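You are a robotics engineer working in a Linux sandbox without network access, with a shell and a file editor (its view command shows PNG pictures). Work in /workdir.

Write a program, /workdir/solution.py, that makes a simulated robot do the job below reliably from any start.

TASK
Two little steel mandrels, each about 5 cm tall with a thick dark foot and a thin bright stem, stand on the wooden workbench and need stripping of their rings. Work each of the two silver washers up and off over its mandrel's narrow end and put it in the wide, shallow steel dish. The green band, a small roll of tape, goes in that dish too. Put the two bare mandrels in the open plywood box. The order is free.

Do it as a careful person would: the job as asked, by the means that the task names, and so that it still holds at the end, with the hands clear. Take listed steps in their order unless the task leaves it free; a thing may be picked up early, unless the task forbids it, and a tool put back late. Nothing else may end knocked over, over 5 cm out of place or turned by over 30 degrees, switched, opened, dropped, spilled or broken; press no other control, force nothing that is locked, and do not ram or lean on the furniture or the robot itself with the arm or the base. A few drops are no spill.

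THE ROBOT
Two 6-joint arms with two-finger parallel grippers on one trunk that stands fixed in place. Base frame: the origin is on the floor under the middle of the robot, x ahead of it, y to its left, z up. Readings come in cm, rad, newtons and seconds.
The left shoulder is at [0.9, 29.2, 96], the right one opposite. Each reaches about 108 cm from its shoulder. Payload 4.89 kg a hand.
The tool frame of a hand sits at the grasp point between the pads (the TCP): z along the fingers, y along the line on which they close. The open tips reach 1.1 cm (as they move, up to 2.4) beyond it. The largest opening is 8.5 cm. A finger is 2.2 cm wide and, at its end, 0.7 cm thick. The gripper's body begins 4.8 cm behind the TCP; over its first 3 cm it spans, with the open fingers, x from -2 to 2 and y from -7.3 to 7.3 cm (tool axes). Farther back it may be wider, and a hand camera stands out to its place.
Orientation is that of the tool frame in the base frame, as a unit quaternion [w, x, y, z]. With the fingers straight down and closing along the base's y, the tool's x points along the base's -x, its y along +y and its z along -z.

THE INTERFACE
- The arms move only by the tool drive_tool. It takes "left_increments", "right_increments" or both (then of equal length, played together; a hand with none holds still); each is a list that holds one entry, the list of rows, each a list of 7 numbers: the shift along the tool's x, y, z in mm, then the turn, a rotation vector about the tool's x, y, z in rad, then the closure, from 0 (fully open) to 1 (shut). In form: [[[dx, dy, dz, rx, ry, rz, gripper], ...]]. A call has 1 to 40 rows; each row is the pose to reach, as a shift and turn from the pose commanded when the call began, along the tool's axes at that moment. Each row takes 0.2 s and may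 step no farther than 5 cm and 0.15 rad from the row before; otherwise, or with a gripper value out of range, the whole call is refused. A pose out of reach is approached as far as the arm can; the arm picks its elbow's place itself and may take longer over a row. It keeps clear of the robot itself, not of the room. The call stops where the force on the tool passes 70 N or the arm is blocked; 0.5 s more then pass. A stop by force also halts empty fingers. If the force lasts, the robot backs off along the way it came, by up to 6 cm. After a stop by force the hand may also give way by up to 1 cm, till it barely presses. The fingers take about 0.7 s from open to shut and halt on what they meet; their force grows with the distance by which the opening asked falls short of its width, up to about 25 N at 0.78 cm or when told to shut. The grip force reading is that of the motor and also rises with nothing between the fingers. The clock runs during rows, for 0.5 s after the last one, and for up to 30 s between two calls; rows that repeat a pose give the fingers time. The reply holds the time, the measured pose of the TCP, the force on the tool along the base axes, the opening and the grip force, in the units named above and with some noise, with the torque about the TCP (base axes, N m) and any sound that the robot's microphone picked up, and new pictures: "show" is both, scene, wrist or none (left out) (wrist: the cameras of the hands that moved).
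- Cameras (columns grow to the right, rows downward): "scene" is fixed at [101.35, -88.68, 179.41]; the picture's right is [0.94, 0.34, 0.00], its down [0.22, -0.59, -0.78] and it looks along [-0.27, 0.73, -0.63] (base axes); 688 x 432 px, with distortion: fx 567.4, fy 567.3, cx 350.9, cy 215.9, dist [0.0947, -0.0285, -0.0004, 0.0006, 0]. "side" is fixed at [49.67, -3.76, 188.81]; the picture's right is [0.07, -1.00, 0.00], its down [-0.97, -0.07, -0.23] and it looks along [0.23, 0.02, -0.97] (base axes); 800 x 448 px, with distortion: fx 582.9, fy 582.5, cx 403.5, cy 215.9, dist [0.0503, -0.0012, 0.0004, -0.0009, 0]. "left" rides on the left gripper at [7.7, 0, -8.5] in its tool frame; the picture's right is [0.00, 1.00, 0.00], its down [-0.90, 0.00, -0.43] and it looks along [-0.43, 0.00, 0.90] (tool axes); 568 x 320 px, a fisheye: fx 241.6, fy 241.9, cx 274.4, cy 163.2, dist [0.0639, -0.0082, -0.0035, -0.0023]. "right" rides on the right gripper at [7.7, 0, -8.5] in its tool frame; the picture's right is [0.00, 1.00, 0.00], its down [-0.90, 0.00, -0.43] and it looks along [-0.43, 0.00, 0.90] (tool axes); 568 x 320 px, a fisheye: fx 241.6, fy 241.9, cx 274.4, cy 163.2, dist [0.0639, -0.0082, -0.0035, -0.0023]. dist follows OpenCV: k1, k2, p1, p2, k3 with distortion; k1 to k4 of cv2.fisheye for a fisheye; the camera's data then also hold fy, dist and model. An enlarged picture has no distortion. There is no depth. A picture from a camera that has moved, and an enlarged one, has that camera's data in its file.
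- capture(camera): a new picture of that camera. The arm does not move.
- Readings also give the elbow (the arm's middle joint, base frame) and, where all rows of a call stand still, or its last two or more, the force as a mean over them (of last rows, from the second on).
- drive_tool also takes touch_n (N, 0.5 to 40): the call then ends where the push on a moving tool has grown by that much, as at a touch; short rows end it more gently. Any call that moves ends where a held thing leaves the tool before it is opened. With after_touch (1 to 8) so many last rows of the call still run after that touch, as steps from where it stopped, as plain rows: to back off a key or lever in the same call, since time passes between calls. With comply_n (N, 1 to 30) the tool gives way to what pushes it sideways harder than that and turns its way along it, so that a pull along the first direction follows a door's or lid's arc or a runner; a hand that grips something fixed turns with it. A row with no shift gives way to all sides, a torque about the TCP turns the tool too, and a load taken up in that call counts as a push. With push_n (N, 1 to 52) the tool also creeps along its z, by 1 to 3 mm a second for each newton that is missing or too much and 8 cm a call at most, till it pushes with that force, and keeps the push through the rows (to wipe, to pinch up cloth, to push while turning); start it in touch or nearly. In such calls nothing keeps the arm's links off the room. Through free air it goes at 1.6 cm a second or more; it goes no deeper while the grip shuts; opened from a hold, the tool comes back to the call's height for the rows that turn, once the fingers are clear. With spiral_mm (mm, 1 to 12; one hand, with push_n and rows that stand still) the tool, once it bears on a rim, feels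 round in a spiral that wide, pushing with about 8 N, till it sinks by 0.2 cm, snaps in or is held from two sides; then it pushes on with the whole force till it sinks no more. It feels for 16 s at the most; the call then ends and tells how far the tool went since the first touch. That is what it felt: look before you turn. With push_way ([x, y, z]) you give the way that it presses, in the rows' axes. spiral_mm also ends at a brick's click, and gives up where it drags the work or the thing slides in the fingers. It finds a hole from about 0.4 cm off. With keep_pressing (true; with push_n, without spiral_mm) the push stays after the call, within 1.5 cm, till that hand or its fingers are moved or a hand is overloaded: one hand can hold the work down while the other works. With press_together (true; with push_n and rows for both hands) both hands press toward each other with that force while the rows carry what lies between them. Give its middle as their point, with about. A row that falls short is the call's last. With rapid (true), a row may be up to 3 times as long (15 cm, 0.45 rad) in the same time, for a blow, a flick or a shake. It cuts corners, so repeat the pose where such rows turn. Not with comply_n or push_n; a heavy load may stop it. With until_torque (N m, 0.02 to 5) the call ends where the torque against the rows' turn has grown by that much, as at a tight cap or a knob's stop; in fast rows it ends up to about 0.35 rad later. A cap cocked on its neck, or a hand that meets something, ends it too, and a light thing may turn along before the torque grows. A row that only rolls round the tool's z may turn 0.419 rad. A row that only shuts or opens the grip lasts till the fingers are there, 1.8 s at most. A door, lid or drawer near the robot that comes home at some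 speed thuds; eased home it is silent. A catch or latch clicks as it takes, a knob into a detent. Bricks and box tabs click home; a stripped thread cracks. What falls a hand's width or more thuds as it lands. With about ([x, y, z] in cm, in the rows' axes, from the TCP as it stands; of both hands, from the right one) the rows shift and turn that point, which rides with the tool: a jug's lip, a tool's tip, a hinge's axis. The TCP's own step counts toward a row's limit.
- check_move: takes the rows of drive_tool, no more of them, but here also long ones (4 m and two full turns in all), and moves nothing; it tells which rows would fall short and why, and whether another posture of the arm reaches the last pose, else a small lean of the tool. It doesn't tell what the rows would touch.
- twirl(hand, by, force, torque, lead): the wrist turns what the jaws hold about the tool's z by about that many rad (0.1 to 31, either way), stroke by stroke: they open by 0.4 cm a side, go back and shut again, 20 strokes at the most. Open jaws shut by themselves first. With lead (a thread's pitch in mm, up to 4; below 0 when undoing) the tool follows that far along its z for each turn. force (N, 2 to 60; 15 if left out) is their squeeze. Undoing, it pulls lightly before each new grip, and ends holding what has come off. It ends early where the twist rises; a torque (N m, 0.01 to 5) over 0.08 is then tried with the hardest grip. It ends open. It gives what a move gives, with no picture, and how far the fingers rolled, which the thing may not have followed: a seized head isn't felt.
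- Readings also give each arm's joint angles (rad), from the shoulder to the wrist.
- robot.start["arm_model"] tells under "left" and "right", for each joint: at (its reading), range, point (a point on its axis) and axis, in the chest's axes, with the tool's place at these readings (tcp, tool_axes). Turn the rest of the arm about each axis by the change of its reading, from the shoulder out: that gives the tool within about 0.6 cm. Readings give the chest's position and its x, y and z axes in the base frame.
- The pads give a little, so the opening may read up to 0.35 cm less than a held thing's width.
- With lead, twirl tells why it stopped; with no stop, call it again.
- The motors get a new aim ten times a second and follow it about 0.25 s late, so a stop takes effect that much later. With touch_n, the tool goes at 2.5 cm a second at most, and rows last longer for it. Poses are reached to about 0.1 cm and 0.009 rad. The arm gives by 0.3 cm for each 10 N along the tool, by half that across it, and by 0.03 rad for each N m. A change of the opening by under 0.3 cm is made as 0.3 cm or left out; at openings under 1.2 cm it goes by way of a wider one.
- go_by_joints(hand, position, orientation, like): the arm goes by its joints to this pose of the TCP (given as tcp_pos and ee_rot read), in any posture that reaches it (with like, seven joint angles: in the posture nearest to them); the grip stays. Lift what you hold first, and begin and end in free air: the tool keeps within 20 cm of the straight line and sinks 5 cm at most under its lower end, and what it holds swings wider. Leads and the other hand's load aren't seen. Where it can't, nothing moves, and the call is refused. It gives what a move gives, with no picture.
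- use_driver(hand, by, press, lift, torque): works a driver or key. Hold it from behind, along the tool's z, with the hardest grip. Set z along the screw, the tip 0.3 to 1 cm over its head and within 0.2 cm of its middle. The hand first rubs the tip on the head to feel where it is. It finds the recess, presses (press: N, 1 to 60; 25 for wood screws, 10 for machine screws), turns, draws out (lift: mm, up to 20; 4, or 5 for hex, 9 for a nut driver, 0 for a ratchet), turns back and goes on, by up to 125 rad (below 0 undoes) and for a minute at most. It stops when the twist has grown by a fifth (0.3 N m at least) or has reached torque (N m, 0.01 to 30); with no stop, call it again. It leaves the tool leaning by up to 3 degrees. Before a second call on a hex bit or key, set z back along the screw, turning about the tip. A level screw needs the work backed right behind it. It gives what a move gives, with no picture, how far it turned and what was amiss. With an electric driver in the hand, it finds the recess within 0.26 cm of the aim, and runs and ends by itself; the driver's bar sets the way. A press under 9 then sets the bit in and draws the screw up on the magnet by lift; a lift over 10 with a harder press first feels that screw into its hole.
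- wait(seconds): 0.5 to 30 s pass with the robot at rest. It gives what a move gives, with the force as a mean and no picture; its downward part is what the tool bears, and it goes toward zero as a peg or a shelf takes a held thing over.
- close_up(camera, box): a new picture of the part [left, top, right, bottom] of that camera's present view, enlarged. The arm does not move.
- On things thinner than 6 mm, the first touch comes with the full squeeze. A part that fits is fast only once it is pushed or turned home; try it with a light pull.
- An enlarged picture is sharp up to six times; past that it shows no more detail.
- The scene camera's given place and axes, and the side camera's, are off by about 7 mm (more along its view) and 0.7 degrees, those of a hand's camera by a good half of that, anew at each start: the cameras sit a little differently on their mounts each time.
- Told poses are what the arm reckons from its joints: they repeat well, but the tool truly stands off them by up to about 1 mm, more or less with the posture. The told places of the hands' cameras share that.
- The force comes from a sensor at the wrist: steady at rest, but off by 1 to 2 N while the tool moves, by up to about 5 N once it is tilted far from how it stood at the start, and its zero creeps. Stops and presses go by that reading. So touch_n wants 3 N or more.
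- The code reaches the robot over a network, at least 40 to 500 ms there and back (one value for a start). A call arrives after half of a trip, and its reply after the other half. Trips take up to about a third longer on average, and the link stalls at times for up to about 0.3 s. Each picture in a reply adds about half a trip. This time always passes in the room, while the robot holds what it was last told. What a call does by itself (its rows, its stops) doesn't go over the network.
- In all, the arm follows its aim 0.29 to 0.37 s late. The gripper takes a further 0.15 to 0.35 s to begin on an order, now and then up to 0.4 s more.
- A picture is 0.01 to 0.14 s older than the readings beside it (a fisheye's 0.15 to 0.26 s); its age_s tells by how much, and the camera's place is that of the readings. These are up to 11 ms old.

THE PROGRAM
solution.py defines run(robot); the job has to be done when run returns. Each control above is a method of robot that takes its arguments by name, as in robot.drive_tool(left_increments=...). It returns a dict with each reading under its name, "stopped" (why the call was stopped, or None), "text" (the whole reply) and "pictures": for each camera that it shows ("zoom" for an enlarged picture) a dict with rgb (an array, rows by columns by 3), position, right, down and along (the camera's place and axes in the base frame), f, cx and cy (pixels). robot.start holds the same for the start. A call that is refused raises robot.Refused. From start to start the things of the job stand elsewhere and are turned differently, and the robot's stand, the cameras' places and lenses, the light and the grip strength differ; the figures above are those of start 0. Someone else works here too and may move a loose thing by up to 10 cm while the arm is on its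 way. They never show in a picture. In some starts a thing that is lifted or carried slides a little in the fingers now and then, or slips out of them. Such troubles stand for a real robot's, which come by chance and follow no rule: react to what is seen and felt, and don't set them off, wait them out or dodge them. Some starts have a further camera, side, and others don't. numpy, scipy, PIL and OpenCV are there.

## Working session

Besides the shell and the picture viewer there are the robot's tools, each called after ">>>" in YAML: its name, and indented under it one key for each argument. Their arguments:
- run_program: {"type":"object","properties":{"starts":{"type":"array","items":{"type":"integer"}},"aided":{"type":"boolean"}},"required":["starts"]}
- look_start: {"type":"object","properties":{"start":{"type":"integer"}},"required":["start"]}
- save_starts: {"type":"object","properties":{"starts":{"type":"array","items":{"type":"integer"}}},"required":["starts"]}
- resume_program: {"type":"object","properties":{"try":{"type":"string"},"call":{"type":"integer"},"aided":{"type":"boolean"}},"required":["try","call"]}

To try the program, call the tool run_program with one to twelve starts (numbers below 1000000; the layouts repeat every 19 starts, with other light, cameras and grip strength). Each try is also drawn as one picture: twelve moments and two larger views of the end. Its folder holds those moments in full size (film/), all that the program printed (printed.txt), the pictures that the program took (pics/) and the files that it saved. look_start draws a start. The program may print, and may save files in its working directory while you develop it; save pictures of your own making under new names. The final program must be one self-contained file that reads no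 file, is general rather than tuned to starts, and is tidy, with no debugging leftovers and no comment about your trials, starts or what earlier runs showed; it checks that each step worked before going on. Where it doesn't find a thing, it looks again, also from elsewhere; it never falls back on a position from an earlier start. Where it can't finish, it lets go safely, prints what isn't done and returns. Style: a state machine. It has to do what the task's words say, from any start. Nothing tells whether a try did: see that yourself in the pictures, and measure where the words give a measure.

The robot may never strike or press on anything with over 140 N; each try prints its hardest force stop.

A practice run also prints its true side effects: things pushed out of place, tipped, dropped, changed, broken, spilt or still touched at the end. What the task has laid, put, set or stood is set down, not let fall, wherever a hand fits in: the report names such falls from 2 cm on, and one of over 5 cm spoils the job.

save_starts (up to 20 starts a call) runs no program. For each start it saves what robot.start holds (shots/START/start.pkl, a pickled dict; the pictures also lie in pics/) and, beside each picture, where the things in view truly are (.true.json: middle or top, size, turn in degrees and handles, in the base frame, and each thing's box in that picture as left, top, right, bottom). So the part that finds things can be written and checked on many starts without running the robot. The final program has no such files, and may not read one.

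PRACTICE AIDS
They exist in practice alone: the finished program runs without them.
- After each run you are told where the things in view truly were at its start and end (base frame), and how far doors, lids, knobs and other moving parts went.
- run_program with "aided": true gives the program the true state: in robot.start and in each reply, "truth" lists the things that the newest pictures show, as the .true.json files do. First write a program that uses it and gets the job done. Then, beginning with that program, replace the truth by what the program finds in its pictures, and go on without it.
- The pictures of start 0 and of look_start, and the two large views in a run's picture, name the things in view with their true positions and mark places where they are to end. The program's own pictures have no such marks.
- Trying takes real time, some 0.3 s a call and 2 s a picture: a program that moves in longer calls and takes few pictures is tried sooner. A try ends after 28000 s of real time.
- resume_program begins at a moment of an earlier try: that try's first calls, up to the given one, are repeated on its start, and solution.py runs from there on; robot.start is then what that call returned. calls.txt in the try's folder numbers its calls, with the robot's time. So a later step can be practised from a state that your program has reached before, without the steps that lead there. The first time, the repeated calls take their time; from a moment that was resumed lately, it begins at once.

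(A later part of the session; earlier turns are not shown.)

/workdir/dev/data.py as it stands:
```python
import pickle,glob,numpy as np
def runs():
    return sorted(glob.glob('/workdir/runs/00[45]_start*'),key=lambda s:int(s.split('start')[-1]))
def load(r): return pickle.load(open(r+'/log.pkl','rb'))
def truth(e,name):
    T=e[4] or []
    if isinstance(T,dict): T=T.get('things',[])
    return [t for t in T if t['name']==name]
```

```bash
cd /workdir && cat dev/src/30_arm.py dev/src/40_plan.py
```

```text
# ---------------------------------------------------------------- the arms

FULL_OPENING, PAD_HALF_WIDTH = 8.5, 1.1
CAMERA_MOUNT = np.array([7.7, 0, -8.5])
TILTS = (0.0, 0.17, 0.35, 0.52)


class Setback(Exception):
    """A step didn't work: the arm was stopped, or the thing isn't in the fingers."""


def tip_reach(width):
    """How far the fingertips stand beyond the TCP at an opening."""
    return np.sqrt(5.75 ** 2 - (width / 2 - 0.57) ** 2) - 3.3


def hand_axes(yaw, tilt):
    """Tool axes with the fingers down, their tips leaning by tilt toward the direction yaw."""
    return turn(yaw * UP) @ turn([0, -tilt, 0]) @ np.diag([-1.0, 1.0, -1.0])


def hand_gap(points, tcps, axes, opening):
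    """For each TCP, the least gap from the gripper to the points; below 0 where it meets them."""
    tip, half = tip_reach(opening), opening / 2
    blocks = [((0, 0, tip - 1), (PAD_HALF_WIDTH, half + 0.75, 1)),
              ((0, 0, tip - 2.75), (1.4, half + 2, 0.75)),
              ((0, 0, tip - 5.5), (2, half + 3.2, 2)),
              ((0, 0, -6.3), (2, 7.3, 1.5)),
              ((0, 0, -12), (4.2, 7.3, 4.2)),
              (CAMERA_MOUNT, (2.2, 2.5, 2.2))]
    local = (points @ axes)[None] - (np.atleast_2d(tcps) @ axes)[:, None]
    return np.min([(abs(local - middle) - size).max(2).min(1) for middle, size in blocks], axis=0)


class Arm:
    """One arm with its gripper and camera."""

    def __init__(self, robot, side):
        self.robot, self.side, self.readings = robot, side, robot.start
        self.sign = 1 if side == 'left' else -1
        self.shoulder = np.array([6, 42 * self.sign, 96])
        self.camera, self.opening = Camera(), FULL_OPENING
        self.held_width = None

    @property
    def tcp(self):
        return np.array(self.readings[self.side + '_tcp_pos'], float)

    @property
    def axes(self):
        return Rotation.from_quat(np.roll(self.readings[self.side + '_ee_rot'], -1)).as_matrix()

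    @property
    def attitude(self):
        axes = self.axes
        return np.arctan2(-axes[0, 1], axes[1, 1]), np.arcsin(-axes[2, 0])

    @property
    def width(self):
        return self.readings[self.side + '_width']

    def heading(self, points):
        """The direction in which the arm lies when it reaches for the points."""
        x, y, _ = np.transpose(points - self.shoulder)
        return np.arctan2(y, x) + self.sign * np.arcsin(12.7 / np.hypot(x, y))

    def reaches(self, tcps, axes):
        wrist = tcps - 24.2 * axes[:, 2]
        heading = self.heading(wrist)
        across = np.transpose([-np.sin(heading), np.cos(heading), 0 * heading])
        forearm_end = wrist - 10 * unit(np.cross(axes[:, 2], across)) + 12.7 * self.sign * across
        return np.linalg.norm(forearm_end - self.shoulder, axis=-1) < 80.3

    def drive(self, rows, **options):
        closure = 1 - self.opening / FULL_OPENING
        rows = [[float(value) for value in (*row, closure)] for row in rows]
        self.readings = self.robot.drive_tool(**{self.side + '_increments': [rows]}, **options)
        stopped = self.readings['stopped']
        if stopped and self.held_width:
            self.readings = self.robot.wait(seconds=0.7)
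        if self.held_width and self.width < self.held_width - 0.4:
            self.held_width = None
            raise Setback('the thing slipped out of the fingers')
        return stopped

    def move(self, tcp, attitude=None, step=3.0, **options):
        """Go straight to a pose. With touch_n, tells whether a touch ended the move."""
        start, end = np.r_[self.tcp, self.attitude], np.r_[tcp, attitude or self.attitude]
        change = end - start
        count = 1 + int(max(np.linalg.norm(change[:3]) / step, np.linalg.norm(change[3:]) / 0.12))
        for leg in np.array_split(np.linspace(start, end, count + 1)[1:], 1 + count // 22):
            here, axes = self.tcp, self.axes
            rows = [(*10 * (pose[:3] - here) @ axes,
                     *Rotation.from_matrix(axes.T @ hand_axes(*pose[3:])).as_rotvec()) for pose in leg]
            stopped = self.drive(rows + rows[-1:] * 2, **options)
            if stopped and 'touch_n' in options:
                return True
            if stopped or np.linalg.norm(self.tcp - leg[-1, :3]) > 1.5:
                raise Setback(stopped or 'the arm fell short')
        return False

    def set_fingers(self, opening):
        self.opening, self.held_width = float(np.clip(opening, 0, FULL_OPENING)), None
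        self.drive([np.zeros(6)] * 5)

    def look(self):
        picture = self.robot.capture(camera=self.side)['pictures'][self.side]
        return View(picture, self.camera, (self.tcp, self.axes, self.width))

    def look_closely(self, view, points, margin):
        """An enlarged view of the points and a margin round them, unless they fill the view."""
        pixels = view.project(np.vstack([points + margin * way for way in np.r_[np.eye(3), -np.eye(3)]]))
        half = max(np.ptp(pixels, axis=0).max() / 2, 35)
        if half > 130:
            return view
        middle = np.clip((pixels.min(0) + pixels.max(0)) / 2, half, view.size - half)
        box = [int(value) for value in (*middle - half, *middle + half)]
        return View(self.robot.close_up(camera=self.side, box=box)['pictures']['zoom'], self.camera, view.hand)


# ---------------------------------------------------------------- what is known of the bench

@dataclass(eq=False)
class Kind:
    """A sort of thing. Parts have a container, and in it slots: (away from the arm, to its left)."""
    name: str
    count: int
    shapes: list
    least_score: float
    levels: tuple = (0.0,)
    container: 'Kind' = None
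    slots: tuple = ()


DISHES = Kind('steel dish', 1, [DISH], 0.45)
BOXES = Kind('plywood box', 1, [BOX], 0.6)
WASHERS = Kind('washer', 2, [WASHER], 0.45, (0.0, TAPE_HEIGHT, 2.55), DISHES, ((-3.3, -2.3), (-3.3, 2.3)))
TAPES = Kind('roll of tape', 1, [TAPE], 0.45, container=DISHES, slots=((1.6, 0),))
MANDRELS = Kind('mandrel', 2, STANDING + LYING, 0.45, container=BOXES, slots=((-1.5, 2.5), (-1.5, -2.5)))
PARTS = (WASHERS, TAPES, MANDRELS)


def floor_margin(container, points):
    """How far the points lie inside the edge of a container's floor."""
    local = ((points - container.place) @ container.axes)[..., :2]
    if container.shape is DISH:
        return DISH_INSIDE - np.linalg.norm(local, axis=-1)
    return (BOX_INSIDE - abs(local)).min(-1)


def floor_height(container):
    return container.place[2] + (DISH_FLOOR if container.shape is DISH else BOX_FLOOR)


class Bench:
    """The bench's height and the things that have been seen on it."""

    def __init__(self, height):
        self.height = height
        self.things = {kind: [] for kind in (DISHES, BOXES, *PARTS)}

    def containers(self):
        return self.things[DISHES] + self.things[BOXES]

    def others(self, thing):
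        return [other for things in self.things.values() for other in things if other is not thing]

    def forget(self, thing):
        for kind, things in self.things.items():
            self.things[kind] = [other for other in things if other is not thing]

    def stowed(self, kind):
        return [thing for container in self.things[kind.container] for thing in self.things[kind]
                if floor_margin(container, thing.place) > 0]

    def loose(self, kind):
        return [thing for thing in self.things[kind] if thing not in self.stowed(kind)]

    def ground(self, point):
        """The height of what a thing at this point rests on."""
        return max([floor_height(container) for container in self.containers()
                    if floor_margin(container, point) > 0], default=self.height)

    def guesses(self, kind, eye, point):
        """Each way in which a thing of this kind may stand on the line from eye through point."""
        guesses = []
        for shape, level in product(kind.shapes, kind.levels):
            rise, place = Thing(shape, np.zeros(3)).middle[2], point
            for _ in range(2):
                base = (self.ground(place) if kind.container else self.height) + level
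                place = eye + (point - eye) * (base + rise - eye[2]) / (point[2] - eye[2]) - rise * UP
            guesses += [Thing(shape, place, turn(yaw * UP)) for yaw in shape.yaws]
        return guesses

    def find(self, arm, view, kind, point, span, count=1):
        """Note up to count things of a kind, not known yet, within span of point; gives them."""
        def is_new(thing):
            return all(apart(thing.middle, other.middle) > 1.5 for other in self.things[kind])

        found = []
        matches = scan(view, self.guesses(kind, view.eye, point), span)
        for match in [m for m in matches if is_new(m) and m.score > 0.5 * kind.least_score][:count + 3]:
            close = arm.look_closely(view, match.points, 1.5)
            guess = scan(close, self.guesses(kind, close.eye, match.middle), 1.5)[0]
            fit = snap(close, guess, guess.middle, np.array([1, 1, 0.4, 0.01, 0.01, 0.2]))
            thing = scan(close, [fit], 0)[0]
            if thing.score > kind.least_score and is_new(thing):
                self.things[kind].append(thing)
                found.append(thing)
            if len(found) == count:
                break
        return found

    def bare_spots(self, view, middle):
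        """Places in a view with bare wood all round them."""
        xs, ys = (np.arange(-30, 30, 0.5) + value for value in middle[:2])
        tones, shown = view.from_above(xs, ys, self.height)
        colours = view.colours(tones)
        room = 0.5 * distance_transform_edt(shown & (colours[WOOD] > 0.5) & (colours[DARK] < 0.5))
        spots = np.array([(xs[i], ys[j], self.height) for i, j in 3 * np.argwhere(room[::3, ::3] > 4)])
        return np.array([spot for spot in spots if self.ground(spot) == self.height]).reshape(-1, 3)


# ---------------------------------------------------------------- where to put the hand

HOVER, HIGHEST_CARRY, OPEN_BY = 8.5, 10.8, 1.4


@dataclass
class Grip:
    """A way to hold a shape.

    point goes between the pads, and the fingertips go down to the height low, both in the shape's
    frame. sway is how far the thing may lean when set down. yaw, if any, ties the hand to the shape.
    """
    width: float
    point: tuple
    low: float
    sway: float
    yaw: float = None


GRIPS = {WASHER: [Grip(2 * WASHER_RADIUS, (0, 0, WASHER_HEIGHT / 2), -0.4, 0.6)],
         TAPE: [Grip(2 * TAPE_RADIUS, (0, 0, 1.2), 0.4, 0.2)]}
for (foot_radius, _), standing, lying in zip(MANDREL_FEET, STANDING, LYING):
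    GRIPS[standing] = [Grip(2 * STEM_RADIUS, (0, 0, 3 * foot_radius + 1.1), 3 * foot_radius + 0.35, 0.0)]
    GRIPS[lying] = [Grip(2 * foot_radius, (-foot_radius, 0, foot_radius), 0.15, 0.6, 0.0),
                    Grip(5.5 * foot_radius, (0, 0, foot_radius), 0.15, 0.6, np.pi / 2)]


@dataclass
class Hold:
    """A hand on a thing."""
    arm: Arm
    thing: Thing
    grip: Grip
    attitude: tuple

    def __post_init__(self):
        grip, tilt = self.grip, self.attitude[1]
        toward_low_corner = 2 * tilt * PAD_HALF_WIDTH / 2.2
        dip = (PAD_HALF_WIDTH - toward_low_corner) * np.sin(tilt)
        depth = (grip.point[2] - grip.low - dip) / np.cos(tilt)
        self.axes, self.opening = hand_axes(*self.attitude), grip.width + OPEN_BY
        self.tcp = (self.thing.place + self.thing.axes @ grip.point
                    + self.axes @ [-toward_low_corner, 0, depth - tip_reach(grip.width)])

    def load(self, axes):
        """The held thing's points and the fingertips' low corner, from the TCP, with other axes."""
        points = (self.thing.points - self.tcp) @ self.axes @ axes.T
        return points, axes @ [PAD_HALF_WIDTH, 0, tip_reach(self.grip.width)]

    def raised(self, tcp, axes, height):
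        """The TCP over tcp that has the fingertips at a height."""
        return tcp * [1, 1, 0] + UP * (height - self.load(axes)[1][2])


def crowding(gaps, wanted):
    """The cost of gaps that are smaller than wanted."""
    return np.maximum(0, wanted - gaps) + 5 * np.maximum(0, 0.2 - gaps)


def hand_crowding(obstacles, tcps, axes, opening):
    """The cost of bringing the hand straight down among things."""
    columns = [np.vstack([thing.points[::2] - drop * UP for drop in (0, 1.5, 3, 4.5)]) for thing in obstacles]
    return sum((crowding(hand_gap(points, tcps, axes, opening), 1.2) for points in columns),
               np.zeros(len(np.atleast_2d(tcps))))


def plan_set_down(bench, hold, spots, wish):
    """The best of the spots for a held thing, as (cost, spot, TCP, attitude); None if out of reach."""
    arm, plans = hold.arm, []
    obstacles = [other for other in bench.others(hold.thing) if apart(other.place, wish) < 35]
    tilts = [tilt for tilt in TILTS if abs(tilt - hold.attitude[1]) <= hold.grip.sway]
    for tilt, swing in product(tilts if len(spots) else (), (0, -0.6, 0.6, -1.2, 1.2)):
        attitude = arm.heading(wish) + swing, tilt
        axes = hand_axes(*attitude)
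        points, corner = hold.load(axes)
        middle = (points.min(0) + points.max(0)) / 2
        tcps = spots - [*middle[:2], min(points[:, 2].min(), corner[2])]
        within = arm.reaches(hold.raised(tcps, axes, bench.height + HIGHEST_CARRY), axes)
        if not within.any():
            continue
        places, tcps = spots[within], tcps[within]
        radius = np.linalg.norm((points - middle)[:, :2], axis=1).max()
        costs = (0.2 * np.linalg.norm((places - wish)[:, :2], axis=1) + 0.3 * abs(swing)
                 + abs(tilt - hold.attitude[1]) + hand_crowding(obstacles, tcps, axes, hold.opening))
        for other in obstacles:
            gaps = np.linalg.norm((places[:, None] - other.points)[..., :2], axis=2).min(1)
            costs += crowding(gaps - radius, 1.0)
        best = costs.argmin()
        plans.append((costs[best], places[best], tcps[best], attitude))
    return min(plans, key=lambda plan: plan[0], default=None)


def plan_stowing(bench, kind, hold, shunned=()):
    """Where in its container to set a held thing down, away from the shunned spots."""
    container = bench.things[kind.container][0]
    slot = kind.slots[len(bench.stowed(kind)) % kind.count]
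    wish = container.place + turn(hold.arm.heading(container.place) * UP) @ [*slot, 0]
    steps = np.arange(-8, 9) * (0.7 if container.shape is DISH else 1.2)
    spots = np.array([(wish[0] + x, wish[1] + y, floor_height(container)) for x, y in product(steps, steps)])
    spots = [spot for spot in spots[floor_margin(container, spots) > 1.5]
             if all(apart(spot, other) > 2 for other in shunned)]
    return plan_set_down(bench, hold, np.array(spots), wish)


def plan_hold(bench, arms, kind, thing, failures):
    """The best hold on a thing, by an arm that can also stow it if there is one; else None."""
    obstacles = [other for other in bench.others(thing) if apart(other.place, thing.place) < 30
                 and not (other.shape in STANDING and apart(other.place, thing.place) < TAPE_BORE)]
    plans = []
    for arm, grip, tilt in product(arms, GRIPS[thing.shape], TILTS):
        heading, swings = arm.heading(thing.place), np.arange(-1.5, 1.6, 0.25)
        if grip.yaw is not None:
            yaw = np.arctan2(thing.axes[1, 0], thing.axes[0, 0]) + grip.yaw
            swings = [(yaw - heading + np.pi / 2) % np.pi - np.pi / 2]
        options = []
        for swing in swings:
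            hold = Hold(arm, thing, grip, (heading + swing, tilt))
            if arm.reaches(hold.raised(hold.tcp, hold.axes, bench.height + HIGHEST_CARRY), hold.axes):
                repeats = sum(apart(old.tcp, hold.tcp) < 2 and abs(np.sin(old.attitude[0] - hold.attitude[0])) < 0.6
                              for old in failures)
                options.append((2 * tilt + 0.2 * abs(swing) + 2 * repeats + (grip.yaw or 0)
                                + hand_crowding(obstacles, hold.tcp, hold.axes, hold.opening)[0], hold))
        if options:
            cost, hold = min(options, key=lambda option: option[0])
            stowing = plan_stowing(bench, kind, hold)
            plans.append((cost + min(stowing[0] if stowing else np.inf, 8), hold))
    return min(plans, key=lambda plan: plan[0], default=(None, None))[1]


def plan_viewpoint(arms, point, height):
    """Arm, TCP and attitude for the steepest free view of a point from a height over it."""
    for tilt, arm in product((*TILTS, 0.7), arms):
        attitude = arm.heading(point), tilt
        axes = hand_axes(*attitude)
        sight = hand_axes(attitude[0], tilt + 0.2)[:, 2]
        tcp = point + sight * height / sight[2] - axes @ CAMERA_MOUNT
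        if arm.reaches(tcp, axes):
            return arm, tcp, attitude
    return None
```

```bash
cd /workdir && cat dev/src/50_job.py dev/debug_tail.py
```

```text
# ---------------------------------------------------------------- the job

LOOKOUTS = ((75, -10), (92, -6), (78, 22), (100, 24), (75, -30))
TRIES_PER_PART, MOST_STEPS = 7, 250


class State(Enum):
    CALIBRATE = auto()
    CHOOSE = auto()
    SEARCH = auto()
    APPROACH = auto()
    GRASP = auto()
    LIFT = auto()
    CARRY = auto()
    SET_ASIDE = auto()
    LOWER = auto()
    RELEASE = auto()
    CHECK = auto()
    RECOVER = auto()
    INSPECT = auto()
    FINISH = auto()


class Job:
    """The state machine: each state is the method of that name, and gives the next state."""

    def __init__(self, robot):
        self.arms = [Arm(robot, 'right'), Arm(robot, 'left')]
        self.arm = self.bench = None
        self.high = min(arm.tcp[2] for arm in self.arms)
        self.kind = self.target = self.hold = self.landing = self.last_seen = None
        self.failures, self.shunned = [], []
        self.tries = {kind: TRIES_PER_PART * kind.count for kind in PARTS}
        self.inspected = False

    def run(self):
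        state = State.CALIBRATE
        for _ in range(MOST_STEPS):
            if state is State.FINISH:
                break
            try:
                state = getattr(self, state.name.lower())()
            except (Setback, self.arms[0].robot.Refused) as setback:
                print(f'{state.name.lower()}: {setback}')
                state = State.RECOVER if self.bench else State.FINISH
        self.finish()

    def take_turn(self, arm):
        """Let one arm work, with the other out of its way."""
        if self.arm not in (None, arm):
            self.park(self.arm)
        self.arm = arm

    def park(self, arm):
        arm.move([52, 40 * arm.sign, self.high], (0, 0))

    def view_from_above(self, point, height, arms=None):
        """Look down on a point of the bench; None where no arm can."""
        nearest_first = sorted(self.arms, key=lambda arm: apart(arm.shoulder, point) - 10 * (arm is self.arm))
        viewpoint = plan_viewpoint(arms or nearest_first, np.r_[point[:2], self.bench.height], height)
        if viewpoint is None:
            return None
        self.take_turn(viewpoint[0])
        self.arm.move(*viewpoint[1:])
        return self.arm.look()

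    def find(self, view, kind, point, span, count=1):
        return self.bench.find(self.arm, view, kind, point, span, count)

    def follow(self, kind, view):
        """Find a container again and move what is known to be in it along; tells how far it went."""
        old = self.bench.things[kind].pop()
        found = self.find(view, kind, old.middle, 1) or self.find(view, kind, old.middle, 14)
        if not found:
            self.bench.things[kind].append(old)
            return None
        shift = (found[0].place - old.place) * [1, 1, 0]
        for thing in self.bench.others(found[0]):
            if np.linalg.norm(shift) > 1 and floor_margin(old, thing.place) > 0:
                thing.place = thing.place + shift
        return np.linalg.norm(shift)

    def calibrate(self):
        """Learn how each camera truly sits, and the bench's height and colour."""
        views = {}
        for arm in reversed(self.arms):
            self.take_turn(arm)
            arm.set_fingers(3.8)
            for x in (66, 72, 60):
                arm.move([x, 14 * arm.sign, self.high], (0, 0))
                pads = Thing(finger_pads(arm.width), arm.tcp, arm.axes)
                close = arm.look_closely(arm.look(), pads.points, 1.3)
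                camera = measure_camera(close, pads)
                if camera:
                    break
            else:
                raise Setback(f'the {arm.side} camera does not show its fingers')
            arm.camera = camera
            views[arm] = arm.look()
        middle = np.array([72.0, 0.0, 0.0])
        middle[2] = bench_height(views.values(), middle)
        for arm, view in views.items():
            arm.camera.wood = bench_tones(view, middle)
        self.bench, self.high = Bench(middle[2]), middle[2] + 30
        return State.CHOOSE

    def choose(self):
        """Take the next part: washers first, then the tape, then the mandrels that they leave bare."""
        bench = self.bench
        for kind in PARTS:
            if len(bench.stowed(kind)) < kind.count and self.tries[kind] > 0:
                self.kind = kind
                self.tries[kind] -= 1
                if not (bench.things[kind.container] and bench.loose(kind)):
                    return State.SEARCH
                container = bench.things[kind.container][0]
                self.target = min(bench.loose(kind), key=lambda thing: apart(thing.place, container.place))
                return State.APPROACH
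        return State.FINISH if self.inspected else State.INSPECT

    def search(self):
        """Look for all that is missing: where it was last seen, then from one lookout after another."""
        def missing():
            kinds = (DISHES, BOXES, WASHERS, TAPES) + (MANDRELS,) * (self.kind is MANDRELS)
            return {kind: kind.count - len(self.bench.things[kind]) for kind in kinds
                    if len(self.bench.things[kind]) < kind.count and (kind is self.kind or self.tries.get(kind, 1))}

        sights = [(point, 38, 28) for point in LOOKOUTS]
        if self.last_seen is not None:
            sights.insert(0, (self.last_seen, 28, 15))
        for point, height, span in sights:
            view = self.view_from_above(point, height)
            for kind, count in missing().items() if view else ():
                self.find(view, kind, np.r_[point[:2], self.bench.height + 2], span, count)
            if not missing():
                break
        else:
            self.tries[self.kind] -= 2
        self.last_seen = None
        return State.CHOOSE

    def approach(self):
        """Hover over the part and look again, till it is where the hand is aimed."""
        bench, kind = self.bench, self.kind
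        self.hold = plan_hold(bench, self.arms, kind, self.target, self.failures)
        if self.hold is None:
            raise Setback(f'no hand reaches the {kind.name}')
        self.take_turn(self.hold.arm)
        self.arm.opening = self.hold.opening
        self.hover()
        bench.forget(self.target)
        self.last_seen = self.target.place
        found = self.find(self.arm.look(), kind, self.target.middle, 3)
        if not found:
            return State.SEARCH
        aimed, self.target = self.target, found[0]
        if apart(self.target.middle, aimed.middle) > 1.5 or self.target in bench.stowed(kind):
            return State.CHOOSE
        self.hold = plan_hold(bench, self.arms, kind, self.target, self.failures)
        return State.GRASP if self.hold and self.hold.arm is self.arm else State.CHOOSE

    def hover(self):
        hold = self.hold
        self.arm.move(hold.raised(hold.tcp, hold.axes, self.bench.height + HOVER), hold.attitude)

    def grasp(self):
        """Come straight down round the part, feeling for anything in the way, and close on it."""
        arm, hold, grip = self.arm, self.hold, self.hold.grip
        arm.opening = hold.opening
        self.hover()
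        self.failures.append(hold)
        if (arm.move(hold.tcp + 0.8 * UP, hold.attitude, 0.5, touch_n=5)
                or arm.move(hold.tcp, hold.attitude, 0.15, touch_n=4)):
            closing_dip = tip_reach(grip.width) - tip_reach(hold.opening)
            if arm.tcp[2] + closing_dip - hold.tcp[2] > grip.point[2] - grip.low + 0.35:
                raise Setback('the fingers met something on the way down')
            arm.move(arm.tcp + closing_dip * UP)
        arm.set_fingers(grip.width - 1)
        if abs(arm.width - grip.width) > 0.6:
            raise Setback(f'the fingers did not close on the {self.kind.name}')
        arm.held_width = arm.width
        self.failures.pop()
        return State.LIFT

    def lift(self):
        """Take the part slowly up; a ring goes centred over the mandrel that it sits on."""
        arm, bench, thing = self.arm, self.bench, self.target
        bench.forget(thing)
        if self.kind is WASHERS and thing.place[2] > bench.ground(thing.place) + TAPE_HEIGHT + 0.25:
            shape = STANDING[int(thing.place[2] > bench.height + 2.55)]
            bench.things[MANDRELS].append(Thing(shape, np.r_[thing.place[:2], bench.height]))
        for mandrel in bench.things[MANDRELS]:
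            if self.kind is TAPES and apart(mandrel.place, thing.place) < TAPE_BORE:
                arm.move(arm.tcp + 0.4 * UP, step=0.2)
                arm.move(arm.tcp + (mandrel.place - thing.place) * [1, 1, 0], step=0.2)
        if arm.move(arm.tcp + 3 * UP, step=0.4, touch_n=12):
            raise Setback(f'the {self.kind.name} is caught')
        self.shunned = []
        return State.CARRY

    def carry_to(self, landing):
        """Take the load to above a landing, just over all that stands along the way."""
        arm, (_, _, tcp, attitude) = self.arm, landing
        way = np.linspace(arm.tcp, tcp, 20)[:, None, :2]
        tops = [thing.points[:, 2].max() for thing in self.bench.others(None)
                if np.linalg.norm(thing.points[:, :2] - way, axis=2).min() < 7]
        clear = max([self.bench.height + DISH_HEIGHT, *tops]) + 1.3
        loads = [np.vstack(self.hold.load(axes)) for axes in (arm.axes, hand_axes(*attitude))]
        height = clear - np.vstack(loads)[:, 2].min()
        if arm.tcp[2] < height - 0.2:
            arm.move([*arm.tcp[:2], height], step=0.8)
        arm.move([*tcp[:2], height], attitude, 2.0)
        self.landing = landing

    def carry(self):
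        """Bring the part over its container, and see that the container is still there."""
        container = self.kind.container
        for _ in range(3):
            landing = plan_stowing(self.bench, self.kind, self.hold, self.shunned)
            if landing is None or landing[0] > 8:
                break
            self.carry_to(landing)
            shift = self.follow(container, self.arm.look())
            if shift is None:
                view = self.view_from_above(self.bench.things[container][0].place, 32, [self.arm])
                if view is None or self.follow(container, view) is None:
                    self.bench.things[container].clear()
                    break
            elif shift < 0.8:
                self.carry_to(plan_stowing(self.bench, self.kind, self.hold, self.shunned) or landing)
                return State.LOWER
        return State.SET_ASIDE

    def set_aside(self):
        """Choose a bare spot on the bench for a part that this hand can't stow."""
        between_arms = np.array([72.0, 0.0, self.bench.height])
        self.arm.move([*self.arm.tcp[:2], max(self.arm.tcp[2], self.bench.height + 13)], step=1)
        view = self.view_from_above(between_arms, 30, [self.arm])
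        spots = [spot for spot in self.bench.bare_spots(view, between_arms)
                 if all(apart(spot, other) > 2 for other in self.shunned)]
        landing = plan_set_down(self.bench, self.hold, np.array(spots), between_arms)
        if landing is None:
            return State.FINISH
        self.carry_to(landing)
        return State.LOWER

    def lower(self):
        """Lower the part till it is felt to rest, at about the height at which it should."""
        _, spot, tcp, attitude = self.landing
        self.shunned.append(spot)
        if (self.arm.move(tcp + 1.2 * UP, attitude, 0.5, touch_n=5)
                or not self.arm.move(tcp - 2 * UP, attitude, 0.2, touch_n=4)):
            raise Setback('it did not come to rest where it should')
        return State.RELEASE

    def release(self):
        arm = self.arm
        arm.set_fingers(self.hold.opening)
        arm.move(self.hold.raised(arm.tcp, arm.axes, self.bench.height + HIGHEST_CARRY), step=0.8)
        self.inspected = False
        return State.CHECK

    def check(self):
        """See the part lie where it was put; if it doesn't, it is missing and will be searched for."""
        self.last_seen = self.landing[1]
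        self.find(self.arm.look(), self.kind, self.last_seen + UP, 4)
        return State.CHOOSE

    def recover(self):
        """After a setback, go up. Carry on with what is still held; look afresh for what is not."""
        arm = self.arm
        self.tries[self.kind] -= 1
        if not arm.held_width:
            if arm.opening < arm.width + 0.5:
                arm.set_fingers(arm.width + OPEN_BY)
            self.last_seen = arm.tcp + tip_reach(arm.width) * arm.axes[:, 2]
            self.bench.forget(self.target)
        arm.move([*arm.tcp[:2], max(arm.tcp[2], self.bench.height + HIGHEST_CARRY + 2)], step=0.8)
        if not arm.held_width:
            return State.CHOOSE
        return State.CARRY if self.tries[self.kind] > 0 and self.bench.things[self.kind.container] else State.SET_ASIDE

    def inspect(self):
        """Count once more what lies in each container."""
        self.inspected = True
        for container in (BOXES, DISHES):
            view = self.bench.things[container] and self.view_from_above(self.bench.things[container][0].place, 26)
            if view and self.follow(container, view) is not None:
                floor = self.bench.things[container][0].middle
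                for kind in PARTS:
                    if kind.container is container:
                        self.bench.things[kind] = self.bench.loose(kind)
                        self.find(view, kind, floor, 9, kind.count - len(self.bench.things[kind]))
        return State.CHOOSE

    def finish(self):
        """Let go of anything still held, take the hand away, and say what isn't done."""
        arm = self.arm
        try:
            if arm.held_width:
                arm.move([*arm.tcp[:2], self.bench.height], step=0.3, touch_n=4)
                arm.set_fingers(arm.width + OPEN_BY)
                arm.move([*arm.tcp[:2], self.bench.height + HIGHEST_CARRY + 2], step=0.8)
            self.park(arm)
        except (Setback, arm.robot.Refused) as setback:
            print(f'finish: {setback}')
        short = {kind: kind.count - (len(self.bench.stowed(kind)) if self.bench else 0) for kind in PARTS}
        for kind, count in short.items():
            if count > 0:
                print(f'Not done: {count} {kind.name} not seen in the {kind.container.name}.')
        if not any(short.values()):
            print('Done: the washers and the tape are in the dish, and the mandrels in the box.')


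def run(robot):
    Job(robot).run()


# ======== development only
import sys as _sys, pickle as _pickle, time as _time, traceback as _tb
np.set_printoptions(precision=2, suppress=True, linewidth=200)
_LOG = []; _EV = []
_NAMES = {WASHER: 'washer', TAPE: 'tape', DISH: 'dish', BOX: 'box', STANDING[0]: 'st16', STANDING[1]: 'st18', LYING[0]: 'ly16', LYING[1]: 'ly18'}
def _d(t): return (_NAMES.get(t.shape, '?'), t.place.round(2).tolist(), round(float(np.arctan2(t.axes[1, 0], t.axes[0, 0])), 2), round(float(t.score), 2))
def _instrument(job):
    drive = Arm.drive
    def drive2(self, rows, **o):
        try: return drive(self, rows, **o)
        finally: print('    drive', self.side, len(rows), o or '', self.tcp, np.round(self.attitude, 2), 'w %.2f/%.2f' % (self.opening, self.width), self.readings[self.side + '_wrist_force'], (self.readings['stopped'] or '')[:90], 't', self.readings['t'], flush=True)
    Arm.drive = drive2
    init = View.__init__
    def init2(self, picture, camera, hand=None):
        init(self, picture, camera, hand); self.n = len(_LOG)
        _LOG.append(dict(pic={**picture, 'rgb': cv2.imencode('.png', picture['rgb'])[1]}, cam=(camera.shift, camera.twist, camera.wood), hand=hand, state=job._state, things=[]))
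    View.__init__ = init2
    g = globals(); snap0 = g['snap']
    def snap2(view, thing, pivot, spread):
        fit = snap0(view, thing, pivot, spread)
        if thing.shape in _NAMES:
            t = scan(view, [fit], 0)[0]; print('      pic', view.n, 'guess %.2f' % thing.score, _d(t)); _LOG[view.n]['things'].append((_NAMES[t.shape], t.place, t.axes, t.score))
        return fit
    g['snap'] = snap2
    find = Bench.find
    def find2(self, arm, view, kind, point, span, count=1):
        t0 = _time.process_time(); r = find(self, arm, view, kind, point, span, count)
        _LOG[view.n].setdefault('finds', []).append((kind.name, point, span, count, self.height, [_d(t) for t in r]))
        print('   find', kind.name, 'pic', view.n, point, span, count, '->', len(r), 'cpu %.1f' % (_time.process_time() - t0))
        if len(r) < count and job._state != 'search': _EV.append('miss %s %s' % (job._state, kind.name))
        return r
    Bench.find = find2
    for st in State:
        def wrap(name):
            f = getattr(job, name)
            def w():
                job._state = name; print(name.upper(), job.kind.name if job.kind else '', flush=True); t0 = _time.process_time()
                if name in ('search', 'set_aside'): _EV.append(name)
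                try: return f()
                except Setback as e: _EV.append('%s/%s: %s' % (name, job.kind and job.kind.name, str(e)[:40])); raise
                finally:
                    if name == 'calibrate' and job.bench: print('  bench', job.bench.height, [(a.camera.shift, a.camera.wood) for a in job.arms])
                    if name == 'approach' and job.hold: print('  hold', job.hold.arm.side, job.hold.tcp, np.round(job.hold.attitude, 2), job.hold.grip.width)
                    if name in ('carry', 'set_aside') and job.landing: print('  landing', round(job.landing[0], 2), job.landing[1], job.landing[2], np.round(job.landing[3], 2))
                    print('  cpu %.1f' % (_time.process_time() - t0))
            setattr(job, name, w)
        wrap(st.name.lower())
def _scenario(job): pass
def run(robot):
    so = _sys.stdout; _sys.stdout = open('dbg.txt', 'w'); job = Job(robot); job._state = ''
    _instrument(job); _scenario(job)
    try: job.run()
    except Exception: _tb.print_exc(file=so); _tb.print_exc(file=_sys.stdout)
    _sys.stdout.close(); _sys.stdout = so; _pickle.dump(_LOG, open('log.pkl', 'wb'))
    print(_EV, open('dbg.txt').read().split('FINISH')[-1].split('\n')[-3][:60])
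```

```bash
cd /workdir && cat dev/lib.py dev/pics.py; cat dev/t3.py dev/t6.py
```

```text
import os; os.environ["OPENBLAS_NUM_THREADS"]="1"
import glob,sys
sys.path.insert(0,'/workdir/dev')
exec(compile(''.join(open(f).read() for f in sorted(glob.glob('/workdir/dev/src/*.py'))),'sol','exec'))
from data import *; from base1 import pose as rpose; from mont import mont
import time
np.set_printoptions(precision=2,suppress=True,linewidth=200)
def allruns(): return sorted(glob.glob('/workdir/runs/00[456]_start*'),key=lambda s:int(s.split('start')[-1]))
def mkview(e,cam,mask=True):
    h=e[1]; return View(e[2],cam,(*rpose(e[3],h),e[3][h+'_width']) if mask else None)
def draw(view,things,col=(0,0,255),scale=1):
    im=cv2.resize(view.picture['rgb'][:,:,::-1],None,fx=scale,fy=scale,interpolation=cv2.INTER_CUBIC)
    for t in things:
        P,_,S,_=t.marks(view.eye)
        for u in view.project(P): cv2.circle(im,tuple(np.round((u+.5)*scale-.5).astype(int)),1,col,-1)
        for u in view.project(S): cv2.circle(im,tuple(np.round((u+.5)*scale-.5).astype(int)),1,(255,255,0),-1)
        u=view.project(t.middle)*scale; cv2.putText(im,'%.2f'%t.score,(int(u[0])+10,int(u[1])),0,0.6,(0,255,255),2)
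    return im
def cams():
    return {k:Camera(*v) for k,v in pickle.load(open('/workdir/dev/cams.pkl','rb')).items()}
cv2.setNumThreads(1)
def distinct_(ms,gap):
    out=[]
    for m in ms:
        if all(apart(m.place,o.place)>gap for o in out): out.append(m)
    return out
from lib import *
NAMES={'washer':WASHER,'tape':TAPE,'dish':DISH,'box':BOX,'st16':STANDING[0],'st18':STANDING[1],'ly16':LYING[0],'ly18':LYING[1]}
def loadlog(run): return pickle.load(open('/workdir/runs/'+run+'/log.pkl','rb'))
def view_of(e):
    return View({**e['pic'],'rgb':cv2.imdecode(e['pic']['rgb'],1)},Camera(*e['cam']),e['hand'])
def pic(e,n,marks=True):
    v=view_of(e); im=draw(v,[Thing(NAMES[k],p,a,s) for k,p,a,s in e['things']] if marks else [])
    cv2.putText(im,f"{n} {e['state']}",(4,22),0,0.7,(0,255,255),2); return im
if __name__=='__main__':
    ims=[]
    for a in sys.argv[3:]:
        run,ns=a.split(':'); L=loadlog(run)
        ims+=[pic(L[int(n)],n) for n in ns.split(',')]
    mont(ims,'/workdir/view/a.png',int(sys.argv[1]),int(sys.argv[2]))
from lib import *
C=cams()
def distinct(ms,gap):
    out=[]
    for m in ms:
        if all(apart(m.place,o.place)>gap for o in out): out.append(m)
    return out
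T={}
for r in allruns()[int(sys.argv[1])::2]:
    L=load(r); S=[e for e in L if e[0] in('survey','survey4')]
    vs=[mkview(e,C[r,e[1]]) for e in S]
    t0=time.time(); z=bench_height(vs,np.array([72,0,0])); T.setdefault('bench',[]).append(time.time()-t0)
    line_=f'{r[-7:]} z={z:.1f} '
    for e,v in zip(S,vs):
        c=np.array([80,3,88.])
        for nm,gs in (('washer',[Thing(WASHER,c+UP*2.5)]),('insulating tape',[Thing(TAPE,c)]),('steel parts dish',[Thing(DISH,c)]),('plywood box',[Thing(BOX,c,turn(a*UP)) for a in np.arange(0,np.pi,0.06)])):
            if nm=='washer' and e[1]=='left': continue
            t0=time.time(); ms=distinct(scan(v,gs,38),4)[:4]; T.setdefault(nm,[]).append(time.time()-t0)
            tr=truth(e,nm); good=[m for m in ms if any(apart(m.place,t['centre'])<1.5 for t in tr)]; bad=[m for m in ms if m not in good]
            line_+=f"| {nm[:4]} {[round(float(m.score),2) for m in good]} x{bad[0].score:.2f} "
    print(line_)
print({k:round(np.mean(v),1) for k,v in T.items()})
from pics import *
for run in ('007_start0','007_start4','007_start16'):
    L=loadlog(run); full=[e for e in L if e['pic'].get('model')=='fisheye']
    vs=[view_of(e) for e in full[:5]]; print([v.eye for v in vs])
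    print(bench_height([vs[1],vs[3]],np.array([72,0,0])),bench_height([vs[3],vs[4]],np.array([72,-10,0])))
ims=[]
for run,n in (('007_start0',19),('007_start0',6),('007_start16',27),('007_start16',59)):
    v=view_of(loadlog(run)[n]); im=v.picture['rgb'][:,:,::-1].copy()
    a,b=np.meshgrid(np.arange(-1.3,1.3,.012),np.arange(-.8,.8,.012)); t=np.hypot(a,b)+1e-9
    P=v.eye+20*np.stack([np.sin(t)*a/t,np.sin(t)*b/t,np.cos(t)],-1).reshape(-1,3)@v.axes.T
    for u in v.project(P[~v.shows(P)]).round().astype(int):
        if 0<=u[0]<568 and 0<=u[1]<320: im[u[1],u[0]]=(0,0,255)
    ims.append(im)
mont(ims,'../view/a.png',2,760)
```

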